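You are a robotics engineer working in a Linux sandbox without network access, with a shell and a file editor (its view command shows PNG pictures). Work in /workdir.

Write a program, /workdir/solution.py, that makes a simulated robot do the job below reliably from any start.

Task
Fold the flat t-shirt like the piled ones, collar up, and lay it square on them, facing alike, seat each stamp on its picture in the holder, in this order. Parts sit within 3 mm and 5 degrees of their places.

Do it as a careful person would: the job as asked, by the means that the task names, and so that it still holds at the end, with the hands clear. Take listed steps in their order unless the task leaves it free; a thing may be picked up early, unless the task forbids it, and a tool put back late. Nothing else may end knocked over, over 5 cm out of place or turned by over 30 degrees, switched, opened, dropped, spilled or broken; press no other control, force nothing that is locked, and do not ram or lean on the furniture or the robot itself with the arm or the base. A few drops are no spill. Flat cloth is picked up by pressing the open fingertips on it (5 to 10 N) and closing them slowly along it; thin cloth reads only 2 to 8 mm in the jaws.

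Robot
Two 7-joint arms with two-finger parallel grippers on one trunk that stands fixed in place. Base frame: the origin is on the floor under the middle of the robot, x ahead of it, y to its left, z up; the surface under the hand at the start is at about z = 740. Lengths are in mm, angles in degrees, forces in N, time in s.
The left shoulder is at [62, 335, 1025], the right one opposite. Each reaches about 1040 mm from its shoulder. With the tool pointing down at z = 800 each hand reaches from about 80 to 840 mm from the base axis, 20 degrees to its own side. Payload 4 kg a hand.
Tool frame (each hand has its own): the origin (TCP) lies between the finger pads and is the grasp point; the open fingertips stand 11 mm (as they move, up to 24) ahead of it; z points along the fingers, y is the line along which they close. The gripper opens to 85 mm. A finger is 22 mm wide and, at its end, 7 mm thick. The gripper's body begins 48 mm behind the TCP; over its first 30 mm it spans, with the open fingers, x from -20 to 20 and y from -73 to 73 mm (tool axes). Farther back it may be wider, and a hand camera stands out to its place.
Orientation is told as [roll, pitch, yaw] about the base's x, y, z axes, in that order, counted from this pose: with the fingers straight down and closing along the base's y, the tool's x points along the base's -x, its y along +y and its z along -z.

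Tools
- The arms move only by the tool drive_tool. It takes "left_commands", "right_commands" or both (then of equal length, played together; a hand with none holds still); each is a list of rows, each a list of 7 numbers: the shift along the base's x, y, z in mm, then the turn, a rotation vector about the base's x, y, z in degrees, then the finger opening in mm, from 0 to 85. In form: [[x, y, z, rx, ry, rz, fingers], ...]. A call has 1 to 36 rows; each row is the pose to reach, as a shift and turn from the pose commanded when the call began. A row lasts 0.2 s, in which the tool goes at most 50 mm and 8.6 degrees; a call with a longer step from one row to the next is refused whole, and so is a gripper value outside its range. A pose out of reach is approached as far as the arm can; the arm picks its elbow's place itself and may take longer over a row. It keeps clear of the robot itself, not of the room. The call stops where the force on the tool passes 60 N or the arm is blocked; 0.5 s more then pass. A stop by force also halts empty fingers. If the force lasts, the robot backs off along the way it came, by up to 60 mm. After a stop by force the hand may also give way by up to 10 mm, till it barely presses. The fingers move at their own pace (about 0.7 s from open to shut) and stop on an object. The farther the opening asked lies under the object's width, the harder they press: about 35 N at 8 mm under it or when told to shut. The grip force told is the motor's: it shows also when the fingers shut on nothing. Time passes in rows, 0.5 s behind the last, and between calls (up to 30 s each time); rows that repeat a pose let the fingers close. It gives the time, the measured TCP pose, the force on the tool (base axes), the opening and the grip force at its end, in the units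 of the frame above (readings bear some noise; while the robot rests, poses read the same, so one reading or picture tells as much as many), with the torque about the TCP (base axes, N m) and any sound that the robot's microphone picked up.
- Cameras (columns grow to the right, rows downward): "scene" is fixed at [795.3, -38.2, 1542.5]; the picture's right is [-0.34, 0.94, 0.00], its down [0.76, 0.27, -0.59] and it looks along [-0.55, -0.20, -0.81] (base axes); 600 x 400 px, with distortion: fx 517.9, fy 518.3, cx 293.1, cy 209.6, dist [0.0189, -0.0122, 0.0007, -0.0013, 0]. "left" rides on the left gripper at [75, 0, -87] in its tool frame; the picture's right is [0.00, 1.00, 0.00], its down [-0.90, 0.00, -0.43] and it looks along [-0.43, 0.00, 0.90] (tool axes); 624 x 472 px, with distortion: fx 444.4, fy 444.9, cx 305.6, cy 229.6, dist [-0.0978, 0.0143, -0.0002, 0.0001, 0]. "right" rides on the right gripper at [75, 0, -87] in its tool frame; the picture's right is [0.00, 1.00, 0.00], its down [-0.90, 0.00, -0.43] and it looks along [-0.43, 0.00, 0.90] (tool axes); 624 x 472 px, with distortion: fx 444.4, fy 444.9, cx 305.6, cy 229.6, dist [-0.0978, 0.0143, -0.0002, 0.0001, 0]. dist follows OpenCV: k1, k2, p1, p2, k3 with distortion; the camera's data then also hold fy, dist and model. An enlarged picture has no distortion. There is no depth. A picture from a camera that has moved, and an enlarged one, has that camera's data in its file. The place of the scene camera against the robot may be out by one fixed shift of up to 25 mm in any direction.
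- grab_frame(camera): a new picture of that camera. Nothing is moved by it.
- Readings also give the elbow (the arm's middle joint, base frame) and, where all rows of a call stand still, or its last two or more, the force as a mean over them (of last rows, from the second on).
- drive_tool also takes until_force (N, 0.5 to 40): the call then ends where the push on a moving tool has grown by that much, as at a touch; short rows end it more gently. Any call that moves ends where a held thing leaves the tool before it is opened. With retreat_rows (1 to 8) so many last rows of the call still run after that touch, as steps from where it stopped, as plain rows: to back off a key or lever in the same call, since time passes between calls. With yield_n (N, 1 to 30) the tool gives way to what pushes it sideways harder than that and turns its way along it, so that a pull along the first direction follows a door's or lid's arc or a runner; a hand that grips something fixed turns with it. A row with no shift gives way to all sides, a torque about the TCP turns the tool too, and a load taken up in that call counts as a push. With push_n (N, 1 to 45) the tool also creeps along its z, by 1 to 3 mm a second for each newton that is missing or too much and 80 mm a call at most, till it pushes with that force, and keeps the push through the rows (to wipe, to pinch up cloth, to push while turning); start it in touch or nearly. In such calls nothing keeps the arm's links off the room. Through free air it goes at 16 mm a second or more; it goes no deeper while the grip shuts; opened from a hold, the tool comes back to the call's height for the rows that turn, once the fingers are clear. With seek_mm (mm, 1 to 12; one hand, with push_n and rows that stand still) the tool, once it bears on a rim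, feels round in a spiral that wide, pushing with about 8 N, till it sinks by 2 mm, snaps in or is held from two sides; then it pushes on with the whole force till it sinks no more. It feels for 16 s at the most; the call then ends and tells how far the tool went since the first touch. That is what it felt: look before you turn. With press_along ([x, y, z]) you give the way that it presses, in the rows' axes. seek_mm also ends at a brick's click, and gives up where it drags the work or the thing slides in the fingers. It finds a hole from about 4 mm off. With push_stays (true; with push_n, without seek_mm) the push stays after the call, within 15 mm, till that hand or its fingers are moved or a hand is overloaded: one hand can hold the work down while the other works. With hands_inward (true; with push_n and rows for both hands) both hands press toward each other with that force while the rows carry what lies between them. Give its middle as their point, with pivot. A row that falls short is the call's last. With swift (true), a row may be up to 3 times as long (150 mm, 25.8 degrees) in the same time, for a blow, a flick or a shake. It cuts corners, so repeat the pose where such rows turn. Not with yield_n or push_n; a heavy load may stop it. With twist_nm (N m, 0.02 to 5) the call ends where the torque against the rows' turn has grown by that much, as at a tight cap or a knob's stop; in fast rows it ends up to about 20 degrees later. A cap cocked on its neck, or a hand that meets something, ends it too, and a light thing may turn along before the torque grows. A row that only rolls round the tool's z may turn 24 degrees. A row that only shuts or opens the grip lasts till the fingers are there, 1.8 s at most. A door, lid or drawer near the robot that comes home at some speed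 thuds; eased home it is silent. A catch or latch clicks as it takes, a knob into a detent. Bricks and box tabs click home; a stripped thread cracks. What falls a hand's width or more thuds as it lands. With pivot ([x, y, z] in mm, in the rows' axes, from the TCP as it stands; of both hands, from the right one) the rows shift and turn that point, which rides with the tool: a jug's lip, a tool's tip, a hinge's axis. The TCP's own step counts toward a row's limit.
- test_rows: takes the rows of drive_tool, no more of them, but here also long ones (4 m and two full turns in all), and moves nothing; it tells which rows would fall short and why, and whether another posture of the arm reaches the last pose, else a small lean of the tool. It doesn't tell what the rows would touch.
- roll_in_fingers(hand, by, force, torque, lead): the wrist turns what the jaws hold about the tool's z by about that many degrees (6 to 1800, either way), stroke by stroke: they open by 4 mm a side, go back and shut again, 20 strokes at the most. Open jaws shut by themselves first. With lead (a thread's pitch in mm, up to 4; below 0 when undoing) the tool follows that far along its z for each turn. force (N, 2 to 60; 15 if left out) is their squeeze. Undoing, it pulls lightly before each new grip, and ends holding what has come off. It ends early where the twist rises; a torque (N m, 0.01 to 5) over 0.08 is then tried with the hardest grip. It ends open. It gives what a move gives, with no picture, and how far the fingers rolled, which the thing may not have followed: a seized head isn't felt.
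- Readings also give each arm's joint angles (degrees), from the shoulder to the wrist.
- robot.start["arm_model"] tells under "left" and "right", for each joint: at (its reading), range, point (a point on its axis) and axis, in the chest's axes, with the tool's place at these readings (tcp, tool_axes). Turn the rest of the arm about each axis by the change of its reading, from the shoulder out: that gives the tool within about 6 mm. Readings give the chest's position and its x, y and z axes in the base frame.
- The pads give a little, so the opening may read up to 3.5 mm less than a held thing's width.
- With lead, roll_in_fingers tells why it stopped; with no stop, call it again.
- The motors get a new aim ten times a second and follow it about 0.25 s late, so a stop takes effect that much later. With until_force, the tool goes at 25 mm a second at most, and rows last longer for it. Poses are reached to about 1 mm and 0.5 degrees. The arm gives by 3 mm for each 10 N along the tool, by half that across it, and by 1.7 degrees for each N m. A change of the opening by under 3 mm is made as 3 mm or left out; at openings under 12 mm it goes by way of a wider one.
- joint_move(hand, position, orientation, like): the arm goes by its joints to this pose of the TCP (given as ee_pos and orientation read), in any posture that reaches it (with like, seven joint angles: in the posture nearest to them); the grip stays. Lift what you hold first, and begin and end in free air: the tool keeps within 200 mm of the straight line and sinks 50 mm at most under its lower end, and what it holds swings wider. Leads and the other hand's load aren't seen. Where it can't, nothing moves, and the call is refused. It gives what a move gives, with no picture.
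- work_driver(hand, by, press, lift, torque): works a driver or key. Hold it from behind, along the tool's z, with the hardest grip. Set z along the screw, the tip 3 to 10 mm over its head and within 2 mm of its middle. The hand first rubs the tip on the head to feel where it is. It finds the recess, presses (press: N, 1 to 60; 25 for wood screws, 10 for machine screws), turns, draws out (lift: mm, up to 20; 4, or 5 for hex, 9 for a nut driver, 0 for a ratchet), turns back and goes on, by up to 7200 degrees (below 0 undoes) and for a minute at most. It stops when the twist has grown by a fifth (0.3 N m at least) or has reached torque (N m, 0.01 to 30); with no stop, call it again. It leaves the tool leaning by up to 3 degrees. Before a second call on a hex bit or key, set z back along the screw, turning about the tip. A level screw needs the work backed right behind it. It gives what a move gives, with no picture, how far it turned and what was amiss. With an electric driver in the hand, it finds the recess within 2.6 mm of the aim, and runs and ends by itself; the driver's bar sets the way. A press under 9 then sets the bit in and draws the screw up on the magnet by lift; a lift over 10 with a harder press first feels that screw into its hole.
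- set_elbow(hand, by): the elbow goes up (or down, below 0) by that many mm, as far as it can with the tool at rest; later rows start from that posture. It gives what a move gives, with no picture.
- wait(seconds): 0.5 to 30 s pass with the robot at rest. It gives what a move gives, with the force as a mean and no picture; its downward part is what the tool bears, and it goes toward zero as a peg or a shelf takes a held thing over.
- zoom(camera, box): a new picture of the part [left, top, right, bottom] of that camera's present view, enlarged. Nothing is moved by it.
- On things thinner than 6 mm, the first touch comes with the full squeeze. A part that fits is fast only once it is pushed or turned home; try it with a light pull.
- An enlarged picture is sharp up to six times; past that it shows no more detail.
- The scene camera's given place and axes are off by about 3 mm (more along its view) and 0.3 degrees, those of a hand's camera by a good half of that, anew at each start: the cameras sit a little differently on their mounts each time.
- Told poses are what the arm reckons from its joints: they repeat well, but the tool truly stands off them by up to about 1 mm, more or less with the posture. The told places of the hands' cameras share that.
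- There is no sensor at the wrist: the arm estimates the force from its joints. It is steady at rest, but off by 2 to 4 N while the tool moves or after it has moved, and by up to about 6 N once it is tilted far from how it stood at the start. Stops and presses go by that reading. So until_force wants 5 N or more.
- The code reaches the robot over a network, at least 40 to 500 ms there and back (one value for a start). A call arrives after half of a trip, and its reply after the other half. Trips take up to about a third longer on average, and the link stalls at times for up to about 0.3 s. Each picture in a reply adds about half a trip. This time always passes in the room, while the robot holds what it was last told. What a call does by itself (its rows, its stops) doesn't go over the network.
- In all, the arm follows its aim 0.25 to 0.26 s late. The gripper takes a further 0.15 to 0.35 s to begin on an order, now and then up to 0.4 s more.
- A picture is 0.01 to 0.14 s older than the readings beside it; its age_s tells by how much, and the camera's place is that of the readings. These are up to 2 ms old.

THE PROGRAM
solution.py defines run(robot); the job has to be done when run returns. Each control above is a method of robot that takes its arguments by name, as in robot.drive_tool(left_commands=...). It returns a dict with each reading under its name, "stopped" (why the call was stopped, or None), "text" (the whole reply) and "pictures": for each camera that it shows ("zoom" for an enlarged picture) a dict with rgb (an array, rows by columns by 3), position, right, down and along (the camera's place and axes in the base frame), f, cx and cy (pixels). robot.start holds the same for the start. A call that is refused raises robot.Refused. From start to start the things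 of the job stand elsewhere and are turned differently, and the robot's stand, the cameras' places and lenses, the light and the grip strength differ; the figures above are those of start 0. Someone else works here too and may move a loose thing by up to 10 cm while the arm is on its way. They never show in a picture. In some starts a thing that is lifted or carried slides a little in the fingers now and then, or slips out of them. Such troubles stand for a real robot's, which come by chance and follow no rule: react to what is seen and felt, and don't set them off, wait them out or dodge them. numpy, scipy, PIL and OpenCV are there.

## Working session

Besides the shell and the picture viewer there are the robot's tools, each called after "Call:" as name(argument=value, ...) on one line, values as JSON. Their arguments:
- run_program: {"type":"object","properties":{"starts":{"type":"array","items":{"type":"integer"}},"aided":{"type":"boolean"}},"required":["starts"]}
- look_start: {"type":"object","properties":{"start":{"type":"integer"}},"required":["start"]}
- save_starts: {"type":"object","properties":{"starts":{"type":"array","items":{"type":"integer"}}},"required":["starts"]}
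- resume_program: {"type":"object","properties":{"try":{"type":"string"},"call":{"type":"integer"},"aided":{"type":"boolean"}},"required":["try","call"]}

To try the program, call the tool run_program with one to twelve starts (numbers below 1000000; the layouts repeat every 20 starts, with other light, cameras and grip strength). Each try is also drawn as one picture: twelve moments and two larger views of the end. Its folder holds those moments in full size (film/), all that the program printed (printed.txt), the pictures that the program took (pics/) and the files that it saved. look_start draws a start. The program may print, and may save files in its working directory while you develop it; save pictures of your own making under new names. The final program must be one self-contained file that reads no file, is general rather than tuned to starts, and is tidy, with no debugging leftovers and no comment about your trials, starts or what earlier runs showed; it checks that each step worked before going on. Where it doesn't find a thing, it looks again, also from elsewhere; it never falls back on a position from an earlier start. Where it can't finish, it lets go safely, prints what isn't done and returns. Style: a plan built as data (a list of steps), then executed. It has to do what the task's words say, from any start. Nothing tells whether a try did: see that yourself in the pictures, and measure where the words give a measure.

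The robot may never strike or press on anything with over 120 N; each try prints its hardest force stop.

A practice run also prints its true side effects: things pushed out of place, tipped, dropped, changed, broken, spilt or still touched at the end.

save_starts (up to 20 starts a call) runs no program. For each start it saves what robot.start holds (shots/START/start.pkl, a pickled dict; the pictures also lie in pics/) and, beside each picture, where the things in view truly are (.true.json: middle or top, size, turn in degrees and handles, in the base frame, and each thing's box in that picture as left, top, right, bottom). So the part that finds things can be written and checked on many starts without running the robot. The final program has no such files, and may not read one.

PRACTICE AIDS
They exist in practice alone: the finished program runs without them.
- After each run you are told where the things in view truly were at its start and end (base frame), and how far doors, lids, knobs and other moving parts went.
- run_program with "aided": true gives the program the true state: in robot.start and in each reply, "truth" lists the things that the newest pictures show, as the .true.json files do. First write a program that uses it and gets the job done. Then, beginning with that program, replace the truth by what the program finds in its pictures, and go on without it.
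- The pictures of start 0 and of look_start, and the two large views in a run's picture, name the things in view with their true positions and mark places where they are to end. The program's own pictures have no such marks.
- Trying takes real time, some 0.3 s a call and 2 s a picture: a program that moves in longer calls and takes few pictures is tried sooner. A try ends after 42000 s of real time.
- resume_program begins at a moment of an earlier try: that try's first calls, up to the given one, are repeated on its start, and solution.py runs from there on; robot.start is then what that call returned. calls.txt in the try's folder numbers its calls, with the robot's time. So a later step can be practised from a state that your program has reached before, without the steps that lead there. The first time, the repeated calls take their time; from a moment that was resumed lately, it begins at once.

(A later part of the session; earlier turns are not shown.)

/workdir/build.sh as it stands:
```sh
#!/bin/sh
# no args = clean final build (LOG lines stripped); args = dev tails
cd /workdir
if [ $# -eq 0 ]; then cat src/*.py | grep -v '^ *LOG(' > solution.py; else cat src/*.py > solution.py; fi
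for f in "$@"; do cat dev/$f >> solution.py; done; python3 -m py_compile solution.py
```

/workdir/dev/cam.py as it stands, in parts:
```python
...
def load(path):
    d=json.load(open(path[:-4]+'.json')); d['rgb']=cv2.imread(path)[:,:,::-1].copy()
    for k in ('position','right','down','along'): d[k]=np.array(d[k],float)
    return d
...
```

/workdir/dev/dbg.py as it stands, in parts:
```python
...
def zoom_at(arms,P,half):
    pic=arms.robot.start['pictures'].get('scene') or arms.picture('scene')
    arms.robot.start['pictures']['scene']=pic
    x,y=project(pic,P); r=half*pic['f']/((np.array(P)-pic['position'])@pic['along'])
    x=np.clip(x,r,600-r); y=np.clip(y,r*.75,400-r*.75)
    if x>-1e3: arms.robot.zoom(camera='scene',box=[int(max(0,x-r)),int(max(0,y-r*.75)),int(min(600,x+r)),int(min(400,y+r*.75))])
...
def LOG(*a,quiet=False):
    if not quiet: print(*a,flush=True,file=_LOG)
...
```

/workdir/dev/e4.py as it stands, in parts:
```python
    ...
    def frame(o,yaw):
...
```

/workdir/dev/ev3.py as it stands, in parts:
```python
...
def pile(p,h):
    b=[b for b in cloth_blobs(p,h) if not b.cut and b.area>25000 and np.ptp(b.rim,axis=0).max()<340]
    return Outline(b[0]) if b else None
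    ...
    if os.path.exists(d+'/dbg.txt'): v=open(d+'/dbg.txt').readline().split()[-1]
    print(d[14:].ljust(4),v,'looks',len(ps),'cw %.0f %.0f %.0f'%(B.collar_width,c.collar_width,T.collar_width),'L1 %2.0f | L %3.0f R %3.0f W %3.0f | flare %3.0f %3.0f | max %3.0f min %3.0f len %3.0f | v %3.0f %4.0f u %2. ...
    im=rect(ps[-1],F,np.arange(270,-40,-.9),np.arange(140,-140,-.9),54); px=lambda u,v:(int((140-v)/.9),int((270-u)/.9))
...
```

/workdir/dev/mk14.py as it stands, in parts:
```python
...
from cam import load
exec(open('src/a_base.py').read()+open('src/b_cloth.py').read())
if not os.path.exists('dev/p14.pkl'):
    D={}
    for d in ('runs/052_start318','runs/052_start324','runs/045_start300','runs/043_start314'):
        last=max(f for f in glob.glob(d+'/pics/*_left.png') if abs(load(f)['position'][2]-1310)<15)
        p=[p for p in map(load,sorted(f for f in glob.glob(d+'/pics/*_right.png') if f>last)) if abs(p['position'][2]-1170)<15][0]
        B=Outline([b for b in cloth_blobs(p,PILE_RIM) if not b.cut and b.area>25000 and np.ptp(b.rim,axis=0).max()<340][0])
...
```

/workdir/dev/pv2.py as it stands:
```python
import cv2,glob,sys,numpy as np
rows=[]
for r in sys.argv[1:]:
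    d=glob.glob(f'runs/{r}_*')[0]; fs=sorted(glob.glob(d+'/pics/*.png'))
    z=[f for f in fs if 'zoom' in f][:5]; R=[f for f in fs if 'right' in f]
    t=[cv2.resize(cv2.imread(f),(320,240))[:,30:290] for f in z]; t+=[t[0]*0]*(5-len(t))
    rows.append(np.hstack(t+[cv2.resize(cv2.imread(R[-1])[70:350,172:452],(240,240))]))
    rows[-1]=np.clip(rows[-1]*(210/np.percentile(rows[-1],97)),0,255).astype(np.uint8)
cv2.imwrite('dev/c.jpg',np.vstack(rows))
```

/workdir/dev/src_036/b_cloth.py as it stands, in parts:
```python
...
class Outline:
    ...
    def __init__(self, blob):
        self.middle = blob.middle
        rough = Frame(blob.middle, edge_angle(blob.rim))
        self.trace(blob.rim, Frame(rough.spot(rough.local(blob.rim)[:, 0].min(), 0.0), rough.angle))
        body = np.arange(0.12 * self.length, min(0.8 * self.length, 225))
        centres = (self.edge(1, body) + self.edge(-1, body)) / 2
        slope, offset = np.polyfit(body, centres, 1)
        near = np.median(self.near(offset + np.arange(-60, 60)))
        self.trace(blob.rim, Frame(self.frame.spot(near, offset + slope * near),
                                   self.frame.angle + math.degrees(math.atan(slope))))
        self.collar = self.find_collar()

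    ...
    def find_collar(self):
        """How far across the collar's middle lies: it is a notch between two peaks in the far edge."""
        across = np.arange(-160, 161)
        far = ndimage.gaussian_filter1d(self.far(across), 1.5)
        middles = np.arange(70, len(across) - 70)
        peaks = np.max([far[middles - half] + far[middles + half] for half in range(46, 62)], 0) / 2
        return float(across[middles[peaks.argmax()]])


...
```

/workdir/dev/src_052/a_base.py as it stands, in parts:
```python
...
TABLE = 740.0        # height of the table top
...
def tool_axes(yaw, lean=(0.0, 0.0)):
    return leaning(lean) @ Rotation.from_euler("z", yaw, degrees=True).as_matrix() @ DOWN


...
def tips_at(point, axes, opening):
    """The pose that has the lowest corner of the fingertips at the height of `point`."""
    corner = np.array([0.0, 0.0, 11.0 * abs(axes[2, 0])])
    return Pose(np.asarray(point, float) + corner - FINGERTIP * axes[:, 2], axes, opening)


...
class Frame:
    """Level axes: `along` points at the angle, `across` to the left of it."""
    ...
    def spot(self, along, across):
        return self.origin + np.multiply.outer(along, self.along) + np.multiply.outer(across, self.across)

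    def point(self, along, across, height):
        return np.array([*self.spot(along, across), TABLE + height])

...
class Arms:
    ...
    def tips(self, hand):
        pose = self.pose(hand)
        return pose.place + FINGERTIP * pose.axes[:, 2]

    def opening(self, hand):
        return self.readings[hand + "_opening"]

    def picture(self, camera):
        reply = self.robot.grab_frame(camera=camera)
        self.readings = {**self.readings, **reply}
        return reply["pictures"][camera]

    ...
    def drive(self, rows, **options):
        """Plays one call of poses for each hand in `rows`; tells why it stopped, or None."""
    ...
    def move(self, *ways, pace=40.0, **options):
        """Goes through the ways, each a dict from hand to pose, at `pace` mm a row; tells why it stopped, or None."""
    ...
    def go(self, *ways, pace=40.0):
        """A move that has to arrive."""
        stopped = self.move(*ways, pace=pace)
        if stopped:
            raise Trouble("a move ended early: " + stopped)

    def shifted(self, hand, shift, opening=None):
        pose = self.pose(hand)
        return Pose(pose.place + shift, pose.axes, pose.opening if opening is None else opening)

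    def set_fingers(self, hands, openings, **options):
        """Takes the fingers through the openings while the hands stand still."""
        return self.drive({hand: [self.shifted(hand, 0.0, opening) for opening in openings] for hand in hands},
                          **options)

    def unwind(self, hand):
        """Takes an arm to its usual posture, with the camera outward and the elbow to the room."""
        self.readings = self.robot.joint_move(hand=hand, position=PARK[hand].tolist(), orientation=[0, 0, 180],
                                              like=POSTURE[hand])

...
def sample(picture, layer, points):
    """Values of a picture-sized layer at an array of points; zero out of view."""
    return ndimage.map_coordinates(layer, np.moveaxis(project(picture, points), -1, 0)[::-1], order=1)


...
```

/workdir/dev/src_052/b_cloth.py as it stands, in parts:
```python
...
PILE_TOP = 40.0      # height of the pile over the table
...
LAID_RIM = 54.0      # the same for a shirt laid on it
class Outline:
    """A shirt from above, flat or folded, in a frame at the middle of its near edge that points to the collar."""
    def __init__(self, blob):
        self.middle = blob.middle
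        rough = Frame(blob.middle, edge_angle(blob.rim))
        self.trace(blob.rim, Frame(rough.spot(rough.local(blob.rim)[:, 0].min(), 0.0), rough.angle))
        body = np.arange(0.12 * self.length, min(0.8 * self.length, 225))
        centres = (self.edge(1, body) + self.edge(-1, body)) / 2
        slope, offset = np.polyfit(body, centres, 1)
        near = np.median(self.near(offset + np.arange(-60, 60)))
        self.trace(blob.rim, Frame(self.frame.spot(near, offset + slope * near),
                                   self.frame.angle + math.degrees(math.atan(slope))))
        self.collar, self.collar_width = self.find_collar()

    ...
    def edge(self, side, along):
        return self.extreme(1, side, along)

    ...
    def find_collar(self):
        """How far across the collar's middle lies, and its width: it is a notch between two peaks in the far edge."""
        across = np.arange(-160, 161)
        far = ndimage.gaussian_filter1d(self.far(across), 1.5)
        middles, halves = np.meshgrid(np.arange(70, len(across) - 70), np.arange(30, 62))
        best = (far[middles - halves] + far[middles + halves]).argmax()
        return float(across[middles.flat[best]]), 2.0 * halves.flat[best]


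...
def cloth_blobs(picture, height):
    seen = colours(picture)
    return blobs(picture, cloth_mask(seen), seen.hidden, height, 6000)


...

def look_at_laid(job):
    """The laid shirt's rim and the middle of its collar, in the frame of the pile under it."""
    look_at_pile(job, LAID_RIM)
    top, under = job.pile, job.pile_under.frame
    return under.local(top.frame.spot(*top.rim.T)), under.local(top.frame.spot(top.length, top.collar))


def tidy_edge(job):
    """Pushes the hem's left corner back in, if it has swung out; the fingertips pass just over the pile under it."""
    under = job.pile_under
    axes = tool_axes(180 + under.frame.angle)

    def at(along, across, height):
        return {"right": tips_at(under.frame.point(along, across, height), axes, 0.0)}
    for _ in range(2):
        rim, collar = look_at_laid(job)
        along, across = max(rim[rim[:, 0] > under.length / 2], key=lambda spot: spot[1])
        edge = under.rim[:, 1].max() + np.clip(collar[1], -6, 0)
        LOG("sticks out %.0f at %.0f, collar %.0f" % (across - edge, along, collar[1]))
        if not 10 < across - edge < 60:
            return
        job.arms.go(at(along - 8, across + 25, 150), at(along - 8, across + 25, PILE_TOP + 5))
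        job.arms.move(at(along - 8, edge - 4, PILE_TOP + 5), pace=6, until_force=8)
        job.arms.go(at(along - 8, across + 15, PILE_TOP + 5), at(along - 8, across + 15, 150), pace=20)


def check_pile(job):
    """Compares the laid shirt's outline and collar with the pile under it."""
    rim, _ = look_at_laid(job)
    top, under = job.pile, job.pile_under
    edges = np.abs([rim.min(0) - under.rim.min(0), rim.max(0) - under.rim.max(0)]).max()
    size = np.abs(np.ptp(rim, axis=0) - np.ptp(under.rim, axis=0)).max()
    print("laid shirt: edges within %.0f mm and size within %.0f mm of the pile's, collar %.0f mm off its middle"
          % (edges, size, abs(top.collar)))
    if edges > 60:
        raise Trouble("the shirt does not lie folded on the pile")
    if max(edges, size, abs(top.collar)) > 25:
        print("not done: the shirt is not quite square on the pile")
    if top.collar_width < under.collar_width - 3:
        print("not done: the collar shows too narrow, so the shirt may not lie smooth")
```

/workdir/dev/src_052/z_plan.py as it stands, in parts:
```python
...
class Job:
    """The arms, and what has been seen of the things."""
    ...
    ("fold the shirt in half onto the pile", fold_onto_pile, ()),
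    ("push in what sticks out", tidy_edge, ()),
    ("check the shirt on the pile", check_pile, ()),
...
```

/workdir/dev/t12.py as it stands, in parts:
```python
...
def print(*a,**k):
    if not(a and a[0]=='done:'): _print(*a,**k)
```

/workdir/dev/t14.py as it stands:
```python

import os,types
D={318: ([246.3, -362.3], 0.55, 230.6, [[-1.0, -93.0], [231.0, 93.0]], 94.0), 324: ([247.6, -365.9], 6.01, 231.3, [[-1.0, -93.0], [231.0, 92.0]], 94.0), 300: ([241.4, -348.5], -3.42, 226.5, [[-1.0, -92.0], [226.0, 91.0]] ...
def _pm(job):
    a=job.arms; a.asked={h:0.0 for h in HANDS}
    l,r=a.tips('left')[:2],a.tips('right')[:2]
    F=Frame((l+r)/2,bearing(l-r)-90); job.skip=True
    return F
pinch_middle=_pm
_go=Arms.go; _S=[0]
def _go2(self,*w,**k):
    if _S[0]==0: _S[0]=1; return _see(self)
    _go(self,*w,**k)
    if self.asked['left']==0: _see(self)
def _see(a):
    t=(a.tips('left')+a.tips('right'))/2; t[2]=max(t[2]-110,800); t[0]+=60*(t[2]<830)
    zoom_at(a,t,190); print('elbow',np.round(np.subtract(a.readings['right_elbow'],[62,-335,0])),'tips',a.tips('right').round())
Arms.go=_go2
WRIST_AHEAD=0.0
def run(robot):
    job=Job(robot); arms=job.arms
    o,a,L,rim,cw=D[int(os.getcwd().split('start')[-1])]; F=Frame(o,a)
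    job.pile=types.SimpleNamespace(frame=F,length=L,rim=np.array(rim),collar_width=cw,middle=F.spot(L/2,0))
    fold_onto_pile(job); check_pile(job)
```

View /workdir/dev/c.jpg

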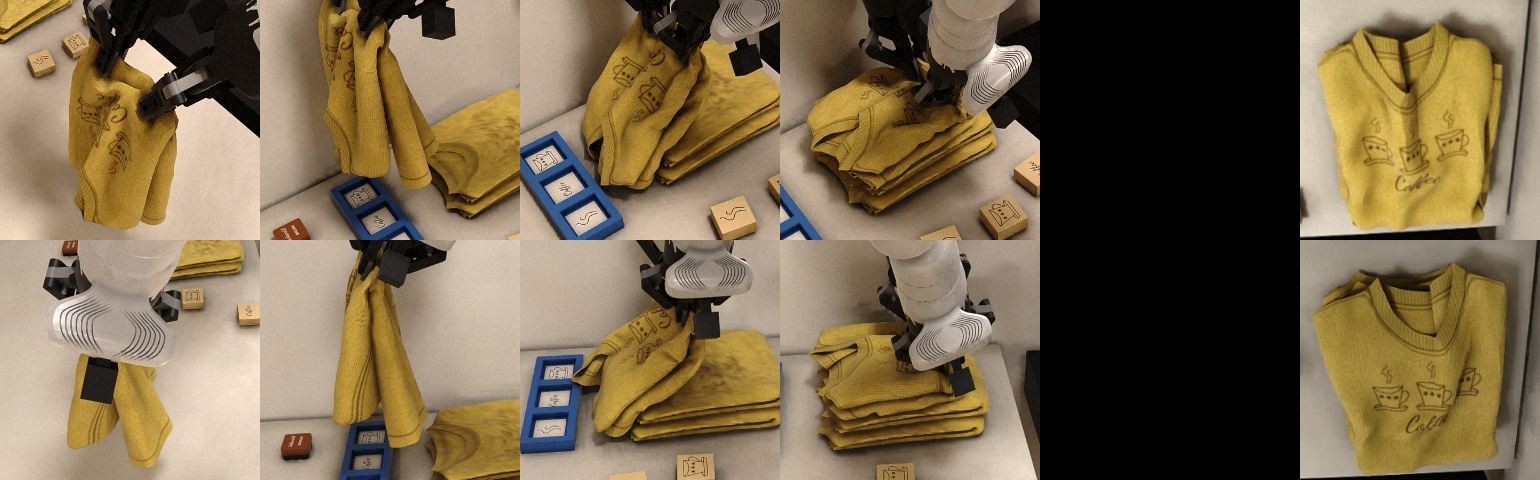

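```bash
cd /workdir; cat > dev/o1.txt <<'EOF'
WIDER=4.0
_pm0=pinch_middle
def pinch_middle(job):
    F=_pm0(job); loc=F.local
    F.local=lambda p: loc(p)+[0,WIDER*np.sign(loc(p)[1])]
    return F
EOF
python3 dev/mk14.py "$(cat dev/o1.txt)"
```

```text
(no output)
```

Call:
resume_program(try="052_start318", call=47, aided=true)

```text
start 318: the program ran to its end; ended at 142 s after 14 calls; force stops 0; side effects: none; picture: runs/055_start318/film.png
truly, at the start (base frame, mm): stamped yellow t-shirt middle [493.0, 132.0, 742.0], its own corners (two of the hem, then the upper outer ends) [[257.0, 292.0, 742.0], [266.0, -41.0, 742.0], [615.0, -117.0, 743.0], [601.0, 388.0, 743.0]], the middle of its top edge [696.0, 138.0, 742.0], 100% lying open; wooden coffee stamp middle [252.0, -191.0, 749.0], turned -86.0 degrees; wooden cup stamp middle [333.0, -161.0, 749.0], turned -97.0 degrees; wooden steam stamp middle [419.0, -169.0, 749.0], turned -104.0 degrees; folded yellow t-shirt middle [353.0, -362.0, 771.0], turned -89.0 degrees; blue stamp holder middle [560.0, -350.0, 747.0], turned -90.0 degrees; folded yellow t-shirt middle [363.0, -358.0, 750.0], turned -92.0 degrees; brown ink cube middle [670.0, -400.0, 749.0], turned -90.0 degrees
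truly, at the end (base frame, mm): stamped yellow t-shirt middle [352.0, -356.0, 797.0], its own corners (two of the hem, then the upper outer ends) [[465.0, -295.0, 792.0], [443.0, -430.0, 783.0], [393.0, -303.0, 802.0], [395.0, -378.0, 786.0]], the middle of its top edge [455.0, -332.0, 783.0], 25% lying open; wooden coffee stamp middle [252.0, -191.0, 749.0], turned -86.0 degrees; wooden cup stamp middle [333.0, -161.0, 749.0], turned -97.0 degrees; wooden steam stamp middle [419.0, -169.0, 749.0], turned -104.0 degrees; folded yellow t-shirt middle [353.0, -362.0, 771.0], turned -89.0 degrees; folded yellow t-shirt middle [363.0, -358.0, 750.0], turned -92.0 degrees; blue stamp holder middle [560.0, -350.0, 747.0], turned -90.0 degrees; brown ink cube middle [670.0, -400.0, 749.0], turned -90.0 degrees
elbow [  48.  297. 1323.] tips [ 491.  103. 1005.]
elbow [  77.   72. 1433.] tips [ 519. -395. 1010.]
elbow [ 135.  100. 1411.] tips [ 377. -397.  863.]
elbow [ 213.  117. 1369.] tips [ 295. -398.  803.]
laid shirt: edges within 7 mm and size within 12 mm of the pile's, collar 16 mm off its middle
not done: the collar shows too narrow, so the shirt may not lie smooth
```

Call:
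resume_program(try="052_start324", call=47, aided=true)

```text
start 324: the program ran to its end; ended at 149 s after 14 calls; force stops 0; side effects: none; picture: runs/056_start324/film.png
truly, at the start (base frame, mm): stamped yellow t-shirt middle [490.0, 140.0, 742.0], its own corners (two of the hem, then the upper outer ends) [[258.0, 306.0, 742.0], [259.0, -27.0, 742.0], [606.0, -112.0, 743.0], [604.0, 393.0, 743.0]], the middle of its top edge [693.0, 141.0, 742.0], 100% lying open; wooden coffee stamp middle [259.0, -128.0, 749.0], turned -92.0 degrees; wooden cup stamp middle [374.0, -185.0, 749.0], turned -91.0 degrees; wooden steam stamp middle [454.0, -160.0, 749.0], turned -83.0 degrees; blue stamp holder middle [560.0, -350.0, 747.0], turned -90.0 degrees; folded yellow t-shirt middle [359.0, -355.0, 771.0], turned -84.0 degrees; folded yellow t-shirt middle [371.0, -347.0, 750.0], turned -87.0 degrees; brown ink cube middle [670.0, -400.0, 749.0], turned -90.0 degrees
truly, at the end (base frame, mm): stamped yellow t-shirt middle [356.0, -351.0, 796.0], its own corners (two of the hem, then the upper outer ends) [[452.0, -269.0, 787.0], [463.0, -380.0, 792.0], [401.0, -303.0, 808.0], [404.0, -365.0, 794.0]], the middle of its top edge [458.0, -363.0, 783.0], 26% lying open; wooden coffee stamp middle [259.0, -128.0, 749.0], turned -92.0 degrees; wooden cup stamp middle [374.0, -185.0, 749.0], turned -91.0 degrees; wooden steam stamp middle [454.0, -160.0, 749.0], turned -83.0 degrees; folded yellow t-shirt middle [359.0, -355.0, 771.0], turned -84.0 degrees; folded yellow t-shirt middle [371.0, -347.0, 750.0], turned -87.0 degrees; blue stamp holder middle [560.0, -350.0, 747.0], turned -90.0 degrees; brown ink cube middle [670.0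, -400.0, 749.0], turned -90.0 degrees
elbow [  42.  296. 1326.] tips [ 479.  110. 1005.]
elbow [  71.   70. 1434.] tips [ 522. -372. 1010.]
elbow [ 134.   99. 1412.] tips [ 381. -388.  863.]
elbow [ 211.  125. 1367.] tips [ 300. -397.  803.]
laid shirt: edges within 8 mm and size within 11 mm of the pile's, collar 1 mm off its middle
```

```bash
cd /workdir && python3 dev/pv2.py 055 056; grep -h "#" runs/055_*/dbg.txt runs/056_*/dbg.txt | cut -c1-140 | sed -n '1,4p;9,12p'
```

```text
  #_go2 t123 w138 l 517 -321 1015 F -1 -3 -2 op 6.8 E 222 92 1332 j7 -128 | r 519 -395 1010 F 1 2 -1 op 8.3 E 139 -263 1433 j7 -62 
  #_go2 t126 w206 l 376 -320 869 F -0 -4 -0 op 6.8 E 234 85 1319 j7 -124 | r 377 -397 863 F 1 4 1 op 8.3 E 197 -235 1411 j7 -52 
  #_go2 t128 w259 l 295 -320 808 F 1 -4 1 op 6.8 E 272 76 1285 j7 -121 | r 295 -398 803 F 1 3 2 op 7.9 E 275 -218 1369 j7 -46 
  #fold_ont t130 w303 l 295 -316 807 F -1 -1 1 op 25.6 E 274 77 1285 j7 -121 | r 294 -398 803 F 1 0 0 op 25.9 E 276 -218 1369 j7 -46 
  #_go2 t127 w128 l 515 -295 1015 F -0 0 -1 op 8.8 E 199 101 1349 j7 -133 | r 522 -372 1010 F 0 3 1 op 6.8 E 133 -265 1434 j7 -59 
  #_go2 t132 w208 l 373 -311 868 F -1 -1 0 op 8.5 E 217 84 1328 j7 -131 | r 381 -388 863 F -0 1 1 op 6.8 E 196 -236 1412 j7 -49 
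  #_go2 t134 w284 l 292 -320 807 F -0 1 -0 op 8.5 E 265 79 1293 j7 -125 | r 300 -397 803 F 1 0 1 op 6.8 E 273 -210 1367 j7 -44 
  #fold_ont t136 w328 l 292 -320 808 F -2 -0 1 op 26.4 E 265 79 1293 j7 -125 | r 300 -397 803 F 0 -0 1 op 26.0 E 273 -210 1367 j7 -44 
```

View /workdir/dev/c.jpg

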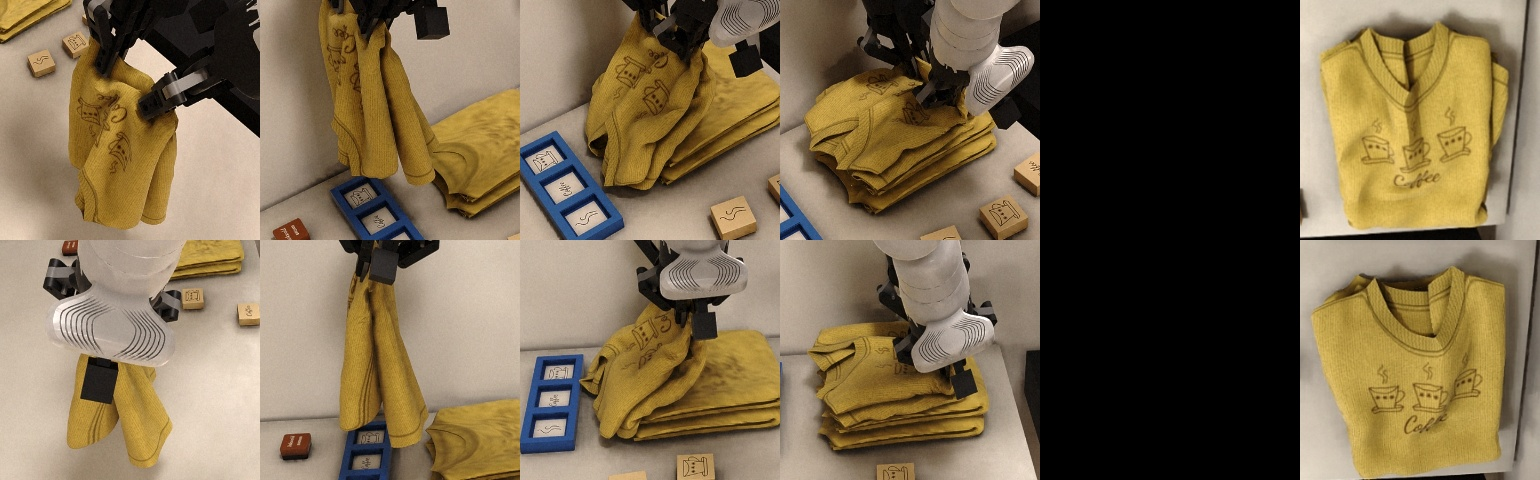

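```bash
cd /workdir; cat > dev/mk15.py <<'EOF'
import sys,os,pickle
D=pickle.load(open('dev/p14.pkl','rb'))
open('dev/t15.py','w').write('''
import os,types
D=%s
def run(robot):
    job=Job(robot); arms=job.arms
    o,a,L,rim,cw=D[int(os.getcwd().split('start')[-1])]; F=Frame(o,a)
    job.pile=job.pile_under=types.SimpleNamespace(frame=F,length=L,rim=np.array(rim),collar_width=cw,middle=F.spot(L/2,0))
    def see():
        rim,col=look_at_laid(job); zoom_at(arms,np.array([*job.pile.middle,790.]),170)
        print('collar',col.round(),job.pile.collar_width,'rim',rim.min(0).round(),rim.max(0).round()); return col
    axes=tool_axes(180+F.angle)
    for back,first,last,push in %s:
        col=see()
        at=lambda h,op:{'right':tips_at(F.point(col[0]-back,col[1],h),axes,op)}
        arms.go(at(150,first),at(72,first))
        arms.move(at(40,first),pace=5,until_force=5); print('touch',(arms.tips('right')[2]-740).round(1),arms.readings['right_force'])
        arms.set_fingers(['right'],[first,*np.linspace(first,last,5)],push_n=push); print('end',(arms.tips('right')[2]-740).round(1),arms.readings['right_force'],arms.opening('right'))
        arms.go({'right':arms.shifted('right',[0,0,90])},pace=20)
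    see()
''' % (D,sys.argv[1]))
os.system('./build.sh dbg.py t15.py')
EOF
cat > dev/pv3.py <<'EOF'
import cv2,glob,sys,numpy as np
rows=[]
for r in sys.argv[1:]:
    d=glob.glob(f'runs/{r}_*')[0]; fs=sorted(glob.glob(d+'/pics/*.png'))
    z=[f for f in fs if 'zoom' in f]; R=[f for f in fs if 'right' in f][-3:]
    t=[cv2.imread(f)[70:350,172:452] for f in R]+[cv2.resize(cv2.imread(z[-1]),(373,280))]
    rows.append(np.hstack(t)); rows[-1]=np.clip(rows[-1]*(210/np.percentile(rows[-1],97)),0,255).astype(np.uint8)
cv2.imwrite('dev/c.jpg',np.vstack(rows))
EOF
python3 dev/mk15.py '[(45,36,70,4),(85,36,70,4)]'
```

```text
(no output)
```

Call:
resume_program(try="052_start318", call=56, aided=true)

```text
start 318: the program ran to its end; ended at 163 s after 18 calls; force stops 0; side effects: none; picture: runs/057_start318/film.png
truly, at the start (base frame, mm): stamped yellow t-shirt middle [493.0, 132.0, 742.0], its own corners (two of the hem, then the upper outer ends) [[257.0, 292.0, 742.0], [266.0, -41.0, 742.0], [615.0, -117.0, 743.0], [601.0, 388.0, 743.0]], the middle of its top edge [696.0, 138.0, 742.0], 100% lying open; wooden coffee stamp middle [252.0, -191.0, 749.0], turned -86.0 degrees; wooden cup stamp middle [333.0, -161.0, 749.0], turned -97.0 degrees; wooden steam stamp middle [419.0, -169.0, 749.0], turned -104.0 degrees; folded yellow t-shirt middle [353.0, -362.0, 771.0], turned -89.0 degrees; blue stamp holder middle [560.0, -350.0, 747.0], turned -90.0 degrees; folded yellow t-shirt middle [363.0, -358.0, 750.0], turned -92.0 degrees; brown ink cube middle [670.0, -400.0, 749.0], turned -90.0 degrees
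truly, at the end (base frame, mm): stamped yellow t-shirt middle [354.0, -355.0, 796.0], its own corners (two of the hem, then the upper outer ends) [[463.0, -294.0, 788.0], [444.0, -399.0, 783.0], [394.0, -300.0, 798.0], [391.0, -375.0, 786.0]], the middle of its top edge [468.0, -345.0, 783.0], 25% lying open; wooden coffee stamp middle [252.0, -191.0, 749.0], turned -86.0 degrees; wooden cup stamp middle [333.0, -161.0, 749.0], turned -97.0 degrees; wooden steam stamp middle [419.0, -169.0, 749.0], turned -104.0 degrees; folded yellow t-shirt middle [353.0, -362.0, 771.0], turned -89.0 degrees; folded yellow t-shirt middle [363.0, -358.0, 750.0], turned -92.0 degrees; blue stamp holder middle [560.0, -350.0, 747.0], turned -90.0 degrees; brown ink cube middle [670.0, -400.0, 749.0], turned -90.0 degrees
collar [239.  14.] 80.0 rim [  0. -91.] [238.  98.]
touch 45.1 [2.0, 0.7, 3.1]
end 42.2 [2.2, 0.7, 1.3] 69.5
collar [239.  13.] 100.0 rim [  1. -92.] [239. 103.]
touch 52.8 [1.1, 0.5, 3.9]
end 50.1 [0.6, -1.0, 1.5] 69.8
collar [241.  17.] 100.0 rim [  3. -90.] [243. 103.]
```

Call:
resume_program(try="052_start324", call=56, aided=true)

```text
start 324: the program ran to its end; ended at 173 s after 18 calls; force stops 0; side effects: none; picture: runs/058_start324/film.png
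truly, at the start (base frame, mm): stamped yellow t-shirt middle [490.0, 140.0, 742.0], its own corners (two of the hem, then the upper outer ends) [[258.0, 306.0, 742.0], [259.0, -27.0, 742.0], [606.0, -112.0, 743.0], [604.0, 393.0, 743.0]], the middle of its top edge [693.0, 141.0, 742.0], 100% lying open; wooden coffee stamp middle [259.0, -128.0, 749.0], turned -92.0 degrees; wooden cup stamp middle [374.0, -185.0, 749.0], turned -91.0 degrees; wooden steam stamp middle [454.0, -160.0, 749.0], turned -83.0 degrees; blue stamp holder middle [560.0, -350.0, 747.0], turned -90.0 degrees; folded yellow t-shirt middle [359.0, -355.0, 771.0], turned -84.0 degrees; folded yellow t-shirt middle [371.0, -347.0, 750.0], turned -87.0 degrees; brown ink cube middle [670.0, -400.0, 749.0], turned -90.0 degrees
truly, at the end (base frame, mm): stamped yellow t-shirt middle [357.0, -354.0, 796.0], its own corners (two of the hem, then the upper outer ends) [[453.0, -278.0, 783.0], [457.0, -387.0, 785.0], [404.0, -301.0, 805.0], [407.0, -372.0, 786.0]], the middle of its top edge [459.0, -365.0, 783.0], 25% lying open; wooden coffee stamp middle [259.0, -128.0, 749.0], turned -92.0 degrees; wooden cup stamp middle [374.0, -185.0, 749.0], turned -91.0 degrees; wooden steam stamp middle [454.0, -160.0, 749.0], turned -83.0 degrees; folded yellow t-shirt middle [359.0, -355.0, 771.0], turned -84.0 degrees; folded yellow t-shirt middle [371.0, -347.0, 750.0], turned -87.0 degrees; blue stamp holder middle [560.0, -350.0, 747.0], turned -90.0 degrees; brown ink cube middle [670.0, -400.0, 749.0], turned -90.0 degrees
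collar [233.   3.] 88.0 rim [ -8. -98.] [234.  94.]
touch 45.3 [-0.4, 0.9, 2.9]
end 42.5 [-0.5, 0.8, 1.0] 69.9
collar [233.   5.] 88.0 rim [  -6. -101.] [234.  98.]
touch 51.8 [0.4, -0.5, 3.6]
end 48.8 [-0.2, 1.7, 0.9] 70.9
collar [233.  -7.] 108.0 rim [  -5. -105.] [234.  97.]
```

```bash
cd /workdir && python3 dev/pv3.py 057 058
```

```text
(no output)
```

View /workdir/dev/c.jpg

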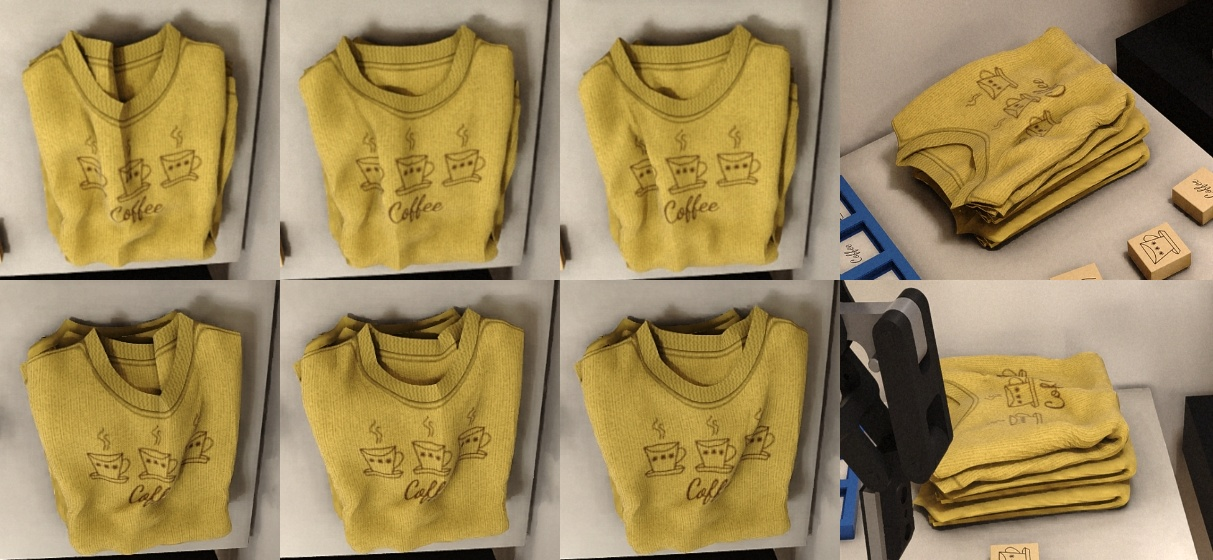

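```bash
cd /workdir; cat > dev/pd.py <<'EOF'
import sys,glob,os,pickle; sys.path.insert(0,'dev')
from cam import load
exec(open('src/a_base.py').read()+open('src/b_cloth.py').read())
def pile(p,h):
    b=[b for b in cloth_blobs(p,h) if not b.cut and b.area>25000 and np.ptp(b.rim,axis=0).max()<340]
    return Outline(b[0]) if b else None
def pleat(picture, top):
    along, across = top.length - np.arange(16, 46), top.collar + np.arange(-30, 31)
    spots = top.frame.spot(along[:, None], across[None, :])
    points = np.dstack([spots, np.full(spots.shape[:2], TABLE + LAID_RIM - 6)])
    shade = np.log(sample(picture, picture["rgb"][..., :2].mean(-1), points) + 4)
    steps = np.abs(np.median(ndimage.gaussian_filter(shade, (2, 1.5), order=(0, 1)), axis=0))
    return steps.max(), across[steps.argmax()]-top.collar, shade
out=[]
for r in sys.argv[1:]:
  for d in sorted(glob.glob(f'runs/{r}_*')):
    if d=='runs/043_start314': continue
    for f in sorted(glob.glob(d+'/pics/*_right.png'))[::-1]:
        p=load(f)
        if abs(p['position'][2]-1170)<15: break
    T=pile(p,LAID_RIM)
    if T is None: continue
    s,v,sh=pleat(p,T); u,w=np.meshgrid(T.length-np.arange(-5,100,.8),T.collar-np.arange(-60,60,.8),indexing='ij')
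    P=np.dstack([T.frame.spot(u,w),np.full(u.shape,TABLE+48)]); im=np.stack([sample(p,p['rgb'][...,c].astype(np.float32),P) for c in (2,1,0)],-1)
    im=np.clip(im*200/np.percentile(im,90),0,255).astype(np.uint8).copy(); cv2.putText(im,'%s_%s %.3f'%(r,d.split('start')[1],s),(1,128),0,.42,(0,0,255),1); cv2.circle(im,(int((60-v)/.8),8),3,(255,0,0),-1)
    out.append((s,v,d[5:],im))
out.sort(key=lambda o:-o[0]); print(len(out),np.round([o[0] for o in out],3))
t=[o[3] for o in out[:27]]; t+=[t[0]*0]*(27-len(t)); cv2.imwrite('dev/c.jpg',np.vstack([np.hstack(t[i:i+9]) for i in (0,9,18)]))
EOF
python3 dev/pd.py 036 037 038 039 040 042 043 045 052 053 054 055 056 057 058
```

```text
107 [0.286 0.278 0.271 0.26  0.237 0.203 0.201 0.162 0.142 0.138 0.136 0.109
 0.099 0.028 0.024 0.022 0.021 0.019 0.018 0.018 0.017 0.017 0.016 0.015
 0.015 0.015 0.015 0.015 0.015 0.014 0.014 0.013 0.013 0.013 0.013 0.012
 0.012 0.012 0.012 0.011 0.011 0.011 0.011 0.011 0.011 0.011 0.011 0.011
 0.01  0.01  0.01  0.01  0.01  0.01  0.009 0.009 0.009 0.009 0.009 0.009
 0.009 0.009 0.009 0.009 0.009 0.009 0.009 0.008 0.008 0.008 0.008 0.008
 0.008 0.008 0.008 0.008 0.008 0.008 0.008 0.008 0.008 0.008 0.008 0.007
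 0.007 0.007 0.007 0.007 0.007 0.007 0.007 0.007 0.007 0.007 0.007 0.007
 0.007 0.006 0.006 0.006 0.006 0.006 0.006 0.006 0.006 0.006 0.005]
```

View /workdir/dev/c.jpg

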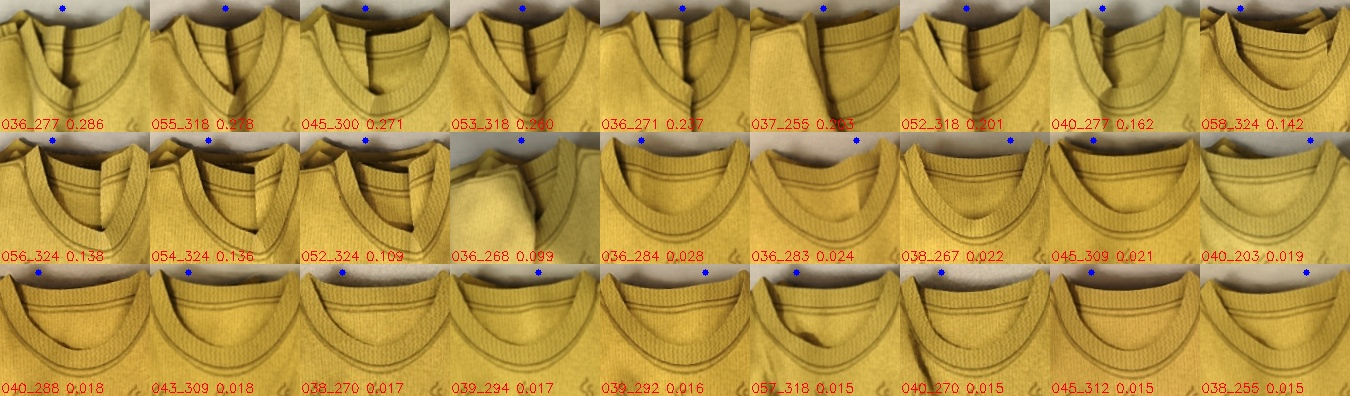

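```bash
cd /workdir; python3 - <<'EOF'
s=open('src/b_cloth.py').read()
s=s.replace('''def tidy_edge(job):''','''def is_pleated(job):
    """Whether a shadow line runs lengthwise through the neck of the laid shirt that was just looked at."""
    top, picture = job.pile, job.arms.picture("right")
    neck = np.array([[top.frame.point(top.length - behind, top.collar + across, LAID_RIM - 6)
                      for across in range(-30, 31)] for behind in range(16, 46)])
    shade = np.log(sample(picture, picture["rgb"][..., :2].mean(-1), neck) + 4)
    steps = np.median(ndimage.gaussian_filter(shade, (2, 1.5), order=(0, 1)), axis=0)
    LOG("sticks pleat %.3f" % np.abs(steps).max())
    return np.abs(steps).max() > 0.055


def over_pile(job, along, across, height, opening):
    """The right hand upright, closing across the pile."""
    frame = job.pile_under.frame
    return {"right": tips_at(frame.point(along, across, height), tool_axes(180 + frame.angle), opening)}


def smooth_top(job):
    """Draws out a pleat, if there is one: the fingertips rest astride it, at the collar and on the chest, and open."""
    arms = job.arms
    for _ in range(2):
        _, collar = look_at_laid(job)
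        if np.abs(collar - [job.pile_under.length, 0]).max() > 35 or not is_pleated(job):
            return
        for along in collar[0] - np.array([45, 100]):
            arms.go(*(over_pile(job, along, collar[1], height, 56) for height in (150, PILE_TOP + 32)))
            arms.move(over_pile(job, along, collar[1], PILE_TOP - 4, 56), pace=5, until_force=5)
            arms.drive({"right": [arms.shifted("right", [0, 0, -sink], opening) for opening, sink in STROKE]}, push_n=4)
            arms.go({"right": arms.shifted("right", [0, 0, 90])}, pace=20)


def tidy_edge(job):''')
s=s.replace('''    axes = tool_axes(180 + under.frame.angle)

    def at(along, across, height):
        return {"right": tips_at(under.frame.point(along, across, height), axes, 0.0)}
    for _ in range(2):''','''    for _ in range(2):''')
s=s.replace('''        job.arms.go(at(along - 8, across + 25, 150), at(along - 8, across + 25, PILE_TOP + 5))
        job.arms.move(at(along - 8, edge - 4, PILE_TOP + 5), pace=6, until_force=8)
        job.arms.go(at(along - 8, across + 15, PILE_TOP + 5), at(along - 8, across + 15, 150), pace=20)
''','''        over, beside = (over_pile(job, along - 8, across + 25, height, 0) for height in (150, PILE_TOP + 5))
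        job.arms.go(over, beside)
        job.arms.move(over_pile(job, along - 8, edge - 4, PILE_TOP + 5, 0), pace=6, until_force=8)
        job.arms.go(beside, over, pace=20)
''')
s=s.replace('''    if top.collar_width < under.collar_width - 3:
        print("not done: the collar shows too narrow, so the shirt may not lie smooth")''','''    if is_pleated(job):
        print("not done: the shirt does not lie smooth at its collar")''')
s=s.replace("self.collar, self.collar_width = self.find_collar()","self.collar = self.find_collar()")
s=s.replace('''"""How far across the collar's middle lies, and its width: it is a notch between two peaks in the far edge."""''','''"""How far across the collar's middle lies: it is a notch between two peaks in the far edge."""''')
s=s.replace("return float(across[middles.flat[best]]), 2.0 * halves.flat[best]","return float(across[middles.flat[best]])")
s=s.replace('''def look_at_laid(job):''','''# ---------------------------------------------------------------- tidying the laid shirt

# Openings of a smoothing stroke, and how far the hand sinks meanwhile, since opening fingertips draw back.
STROKE = [(56, 0), (63, 1), (70, 2), (77, 4), (84, 6)]


def look_at_laid(job):''')
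open('src/b_cloth.py','w').write(s)
s=open('src/z_plan.py').read()
s=s.replace('''    ("push in what sticks out"''','''    ("smooth the shirt", smooth_top, ()),
    ("push in what sticks out"''')
open('src/z_plan.py','w').write(s)
s=open('dev/ev3.py').read()
s=s.replace(""",'cw %.0f %.0f %.0f'%(B.collar_width,c.collar_width,T.collar_width)""","")
open('dev/ev3.py','w').write(s)
import pickle
D=pickle.load(open('dev/p14.pkl','rb'))
open('dev/t15.py','w').write('''
import os,types
D=%s
def run(robot):
    job=Job(robot); arms=job.arms
    o,a,L,rim,cw=D[int(os.getcwd().split('start')[-1])]; F=Frame(o,a)
    job.pile=job.pile_under=types.SimpleNamespace(frame=F,length=L,rim=np.array(rim),middle=F.spot(L/2,0))
    zoom_at(arms,np.array([*job.pile.middle,790.]),170)
    smooth_top(job); tidy_edge(job); check_pile(job)
    zoom_at(arms,np.array([*job.pile.middle,790.]),170)
''' % D)
EOF
./build.sh dbg.py t15.py
```

```text
(no output)
```

Call:
resume_program(try="052_start318", call=56, aided=true)

```text
start 318: the program ran to its end; ended at 162 s after 22 calls; force stops 0; side effects: none; picture: runs/059_start318/film.png
truly, at the start (base frame, mm): stamped yellow t-shirt middle [493.0, 132.0, 742.0], its own corners (two of the hem, then the upper outer ends) [[257.0, 292.0, 742.0], [266.0, -41.0, 742.0], [615.0, -117.0, 743.0], [601.0, 388.0, 743.0]], the middle of its top edge [696.0, 138.0, 742.0], 100% lying open; wooden coffee stamp middle [252.0, -191.0, 749.0], turned -86.0 degrees; wooden cup stamp middle [333.0, -161.0, 749.0], turned -97.0 degrees; wooden steam stamp middle [419.0, -169.0, 749.0], turned -104.0 degrees; folded yellow t-shirt middle [353.0, -362.0, 771.0], turned -89.0 degrees; blue stamp holder middle [560.0, -350.0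, 747.0], turned -90.0 degrees; folded yellow t-shirt middle [363.0, -358.0, 750.0], turned -92.0 degrees; brown ink cube middle [670.0, -400.0, 749.0], turned -90.0 degrees
truly, at the end (base frame, mm): stamped yellow t-shirt middle [354.0, -357.0, 796.0], its own corners (two of the hem, then the upper outer ends) [[464.0, -296.0, 785.0], [444.0, -400.0, 783.0], [394.0, -301.0, 797.0], [391.0, -375.0, 787.0]], the middle of its top edge [468.0, -349.0, 782.0], 25% lying open; wooden coffee stamp middle [252.0, -191.0, 749.0], turned -86.0 degrees; wooden cup stamp middle [333.0, -161.0, 749.0], turned -97.0 degrees; wooden steam stamp middle [419.0, -169.0, 749.0], turned -104.0 degrees; folded yellow t-shirt middle [353.0, -362.0, 771.0], turned -89.0 degrees; folded yellow t-shirt middle [363.0, -358.0, 750.0], turned -92.0 degrees; blue stamp holder middle [560.0, -350.0, 747.0], turned -90.0 degrees; brown ink cube middle [670.0, -400.0, 749.0], turned -90.0 degrees
laid shirt: edges within 12 mm and size within 8 mm of the pile's, collar 7 mm off its middle
```

Call:
resume_program(try="052_start324", call=56, aided=true)

```text
start 324: the program ran to its end; ended at 200 s after 35 calls; force stops 0; side effects: none; picture: runs/060_start324/film.png
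truly, at the start (base frame, mm): stamped yellow t-shirt middle [490.0, 140.0, 742.0], its own corners (two of the hem, then the upper outer ends) [[258.0, 306.0, 742.0], [259.0, -27.0, 742.0], [606.0, -112.0, 743.0], [604.0, 393.0, 743.0]], the middle of its top edge [693.0, 141.0, 742.0], 100% lying open; wooden coffee stamp middle [259.0, -128.0, 749.0], turned -92.0 degrees; wooden cup stamp middle [374.0, -185.0, 749.0], turned -91.0 degrees; wooden steam stamp middle [454.0, -160.0, 749.0], turned -83.0 degrees; blue stamp holder middle [560.0, -350.0, 747.0], turned -90.0 degrees; folded yellow t-shirt middle [359.0, -355.0, 771.0], turned -84.0 degrees; folded yellow t-shirt middle [371.0, -347.0, 750.0], turned -87.0 degrees; brown ink cube middle [670.0, -400.0, 749.0], turned -90.0 degrees
truly, at the end (base frame, mm): stamped yellow t-shirt middle [357.0, -352.0, 795.0], its own corners (two of the hem, then the upper outer ends) [[454.0, -283.0, 784.0], [458.0, -389.0, 783.0], [404.0, -299.0, 806.0], [407.0, -373.0, 787.0]], the middle of its top edge [461.0, -362.0, 783.0], 25% lying open; wooden coffee stamp middle [259.0, -128.0, 749.0], turned -92.0 degrees; wooden cup stamp middle [374.0, -185.0, 749.0], turned -91.0 degrees; wooden steam stamp middle [454.0, -160.0, 749.0], turned -83.0 degrees; folded yellow t-shirt middle [359.0, -355.0, 771.0], turned -84.0 degrees; folded yellow t-shirt middle [371.0, -347.0, 750.0], turned -87.0 degrees; blue stamp holder middle [560.0, -350.0, 747.0], turned -90.0 degrees; brown ink cube middle [670.0, -400.0, 749.0], turned -90.0 degrees
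laid shirt: edges within 8 mm and size within 9 mm of the pile's, collar 5 mm off its middle
not done: the shirt does not lie smooth at its collar
```

Call:
resume_program(try="045_start300", call=54, aided=true)

```text
start 300: the program ran to its end; ended at 202 s after 30 calls; force stops 0; side effects: none; picture: runs/061_start300/film.png
truly, at the start (base frame, mm): stamped yellow t-shirt middle [465.0, 134.0, 742.0], its own corners (two of the hem, then the upper outer ends) [[227.0, 291.0, 742.0], [240.0, -41.0, 742.0], [590.0, -113.0, 743.0], [570.0, 391.0, 743.0]], the middle of its top edge [668.0, 142.0, 742.0], 100% lying open; wooden coffee stamp middle [284.0, -156.0, 749.0], turned -69.0 degrees; wooden cup stamp middle [356.0, -164.0, 749.0], turned -75.0 degrees; wooden steam stamp middle [457.0, -136.0, 749.0], turned -107.0 degrees; folded yellow t-shirt middle [352.0, -352.0, 771.0], turned -93.0 degrees; folded yellow t-shirt middle [362.0, -353.0, 750.0], turned -96.0 degrees; blue stamp holder middle [560.0, -350.0, 747.0], turned -90.0 degrees; brown ink cube middle [670.0, -400.0, 749.0], turned -90.0 degrees
truly, at the end (base frame, mm): stamped yellow t-shirt middle [348.0, -353.0, 796.0], its own corners (two of the hem, then the upper outer ends) [[455.0, -307.0, 786.0], [437.0, -391.0, 788.0], [396.0, -297.0, 797.0], [388.0, -393.0, 790.0]], the middle of its top edge [458.0, -348.0, 783.0], 25% lying open; wooden coffee stamp middle [284.0, -156.0, 749.0], turned -69.0 degrees; wooden cup stamp middle [356.0, -164.0, 749.0], turned -75.0 degrees; wooden steam stamp middle [457.0, -136.0, 749.0], turned -107.0 degrees; folded yellow t-shirt middle [352.0, -352.0, 771.0], turned -94.0 degrees; folded yellow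 t-shirt middle [362.0, -353.0, 750.0], turned -96.0 degrees; blue stamp holder middle [560.0, -350.0, 747.0], turned -90.0 degrees
laid shirt: edges within 9 mm and size within 14 mm of the pile's, collar 7 mm off its middle
not done: the shirt does not lie smooth at its collar
```

```bash
cd /workdir && python3 dev/pv.py 059 060 061; grep -h "#" runs/059_*/dbg.txt | cut -c1-110 | head -12
```

```text
runs/059_start318 ['sticks pleat 0.194', 'sticks pleat 0.012', 'sticks out 8 at 192, collar 12', 'sticks pleat 0.015']
runs/060_start324 ['sticks pleat 0.119', 'sticks pleat 0.243', 'sticks out 12 at 198, collar -2', 'sticks out 3 at 152, collar -3', 'sticks pleat 0.172']
runs/061_start300 ['sticks pleat 0.237', 'sticks pleat 0.171', 'sticks out -0 at 175, collar 8', 'sticks pleat 0.149']
  #find_clo t142 w2 r 451 -331 1056 F -1 0 0 op 85.3 E 124 -278 1438 j7 4 
  #smooth_t t145 w8 r 441 -347 812 F 1 1 1 op 56.2 E 262 -243 1383 j7 32 
  #smooth_t t147 w27 r 440 -347 783 F 1 -0 4 op 56.5 E 285 -243 1370 j7 37 stopped in row 8 (right hand): the 
  #smooth_t t149 w41 r 440 -346 777 F 2 1 2 op 83.9 E 290 -243 1366 j7 37 
  #smooth_t t150 w51 r 440 -347 867 F 1 0 0 op 83.9 E 223 -248 1404 j7 27 
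  #smooth_t t152 w53 r 385 -346 811 F 1 -1 -0 op 55.4 E 231 -251 1401 j7 34 
  #smooth_t t154 w75 r 386 -347 791 F 1 1 3 op 56.2 E 251 -253 1392 j7 37 stopped in row 7 (right hand): the f
  #smooth_t t156 w98 r 386 -347 784 F 2 1 1 op 85.0 E 258 -254 1388 j7 38 
  #smooth_t t157 w110 r 386 -347 874 F 2 1 -0 op 85.0 E 174 -265 1425 j7 24 
  #find_clo t159 w111 r 451 -331 1055 F 1 1 0 op 85.0 E 121 -279 1438 j7 4 
  #find_clo t160 w113 r 453 -330 1054 F 2 0 1 op 85.0 E 124 -277 1437 j7 5 
  #find_clo t161 w114 r 452 -329 1055 F 0 -0 0 op 85.0 E 121 -279 1438 j7 4 
```

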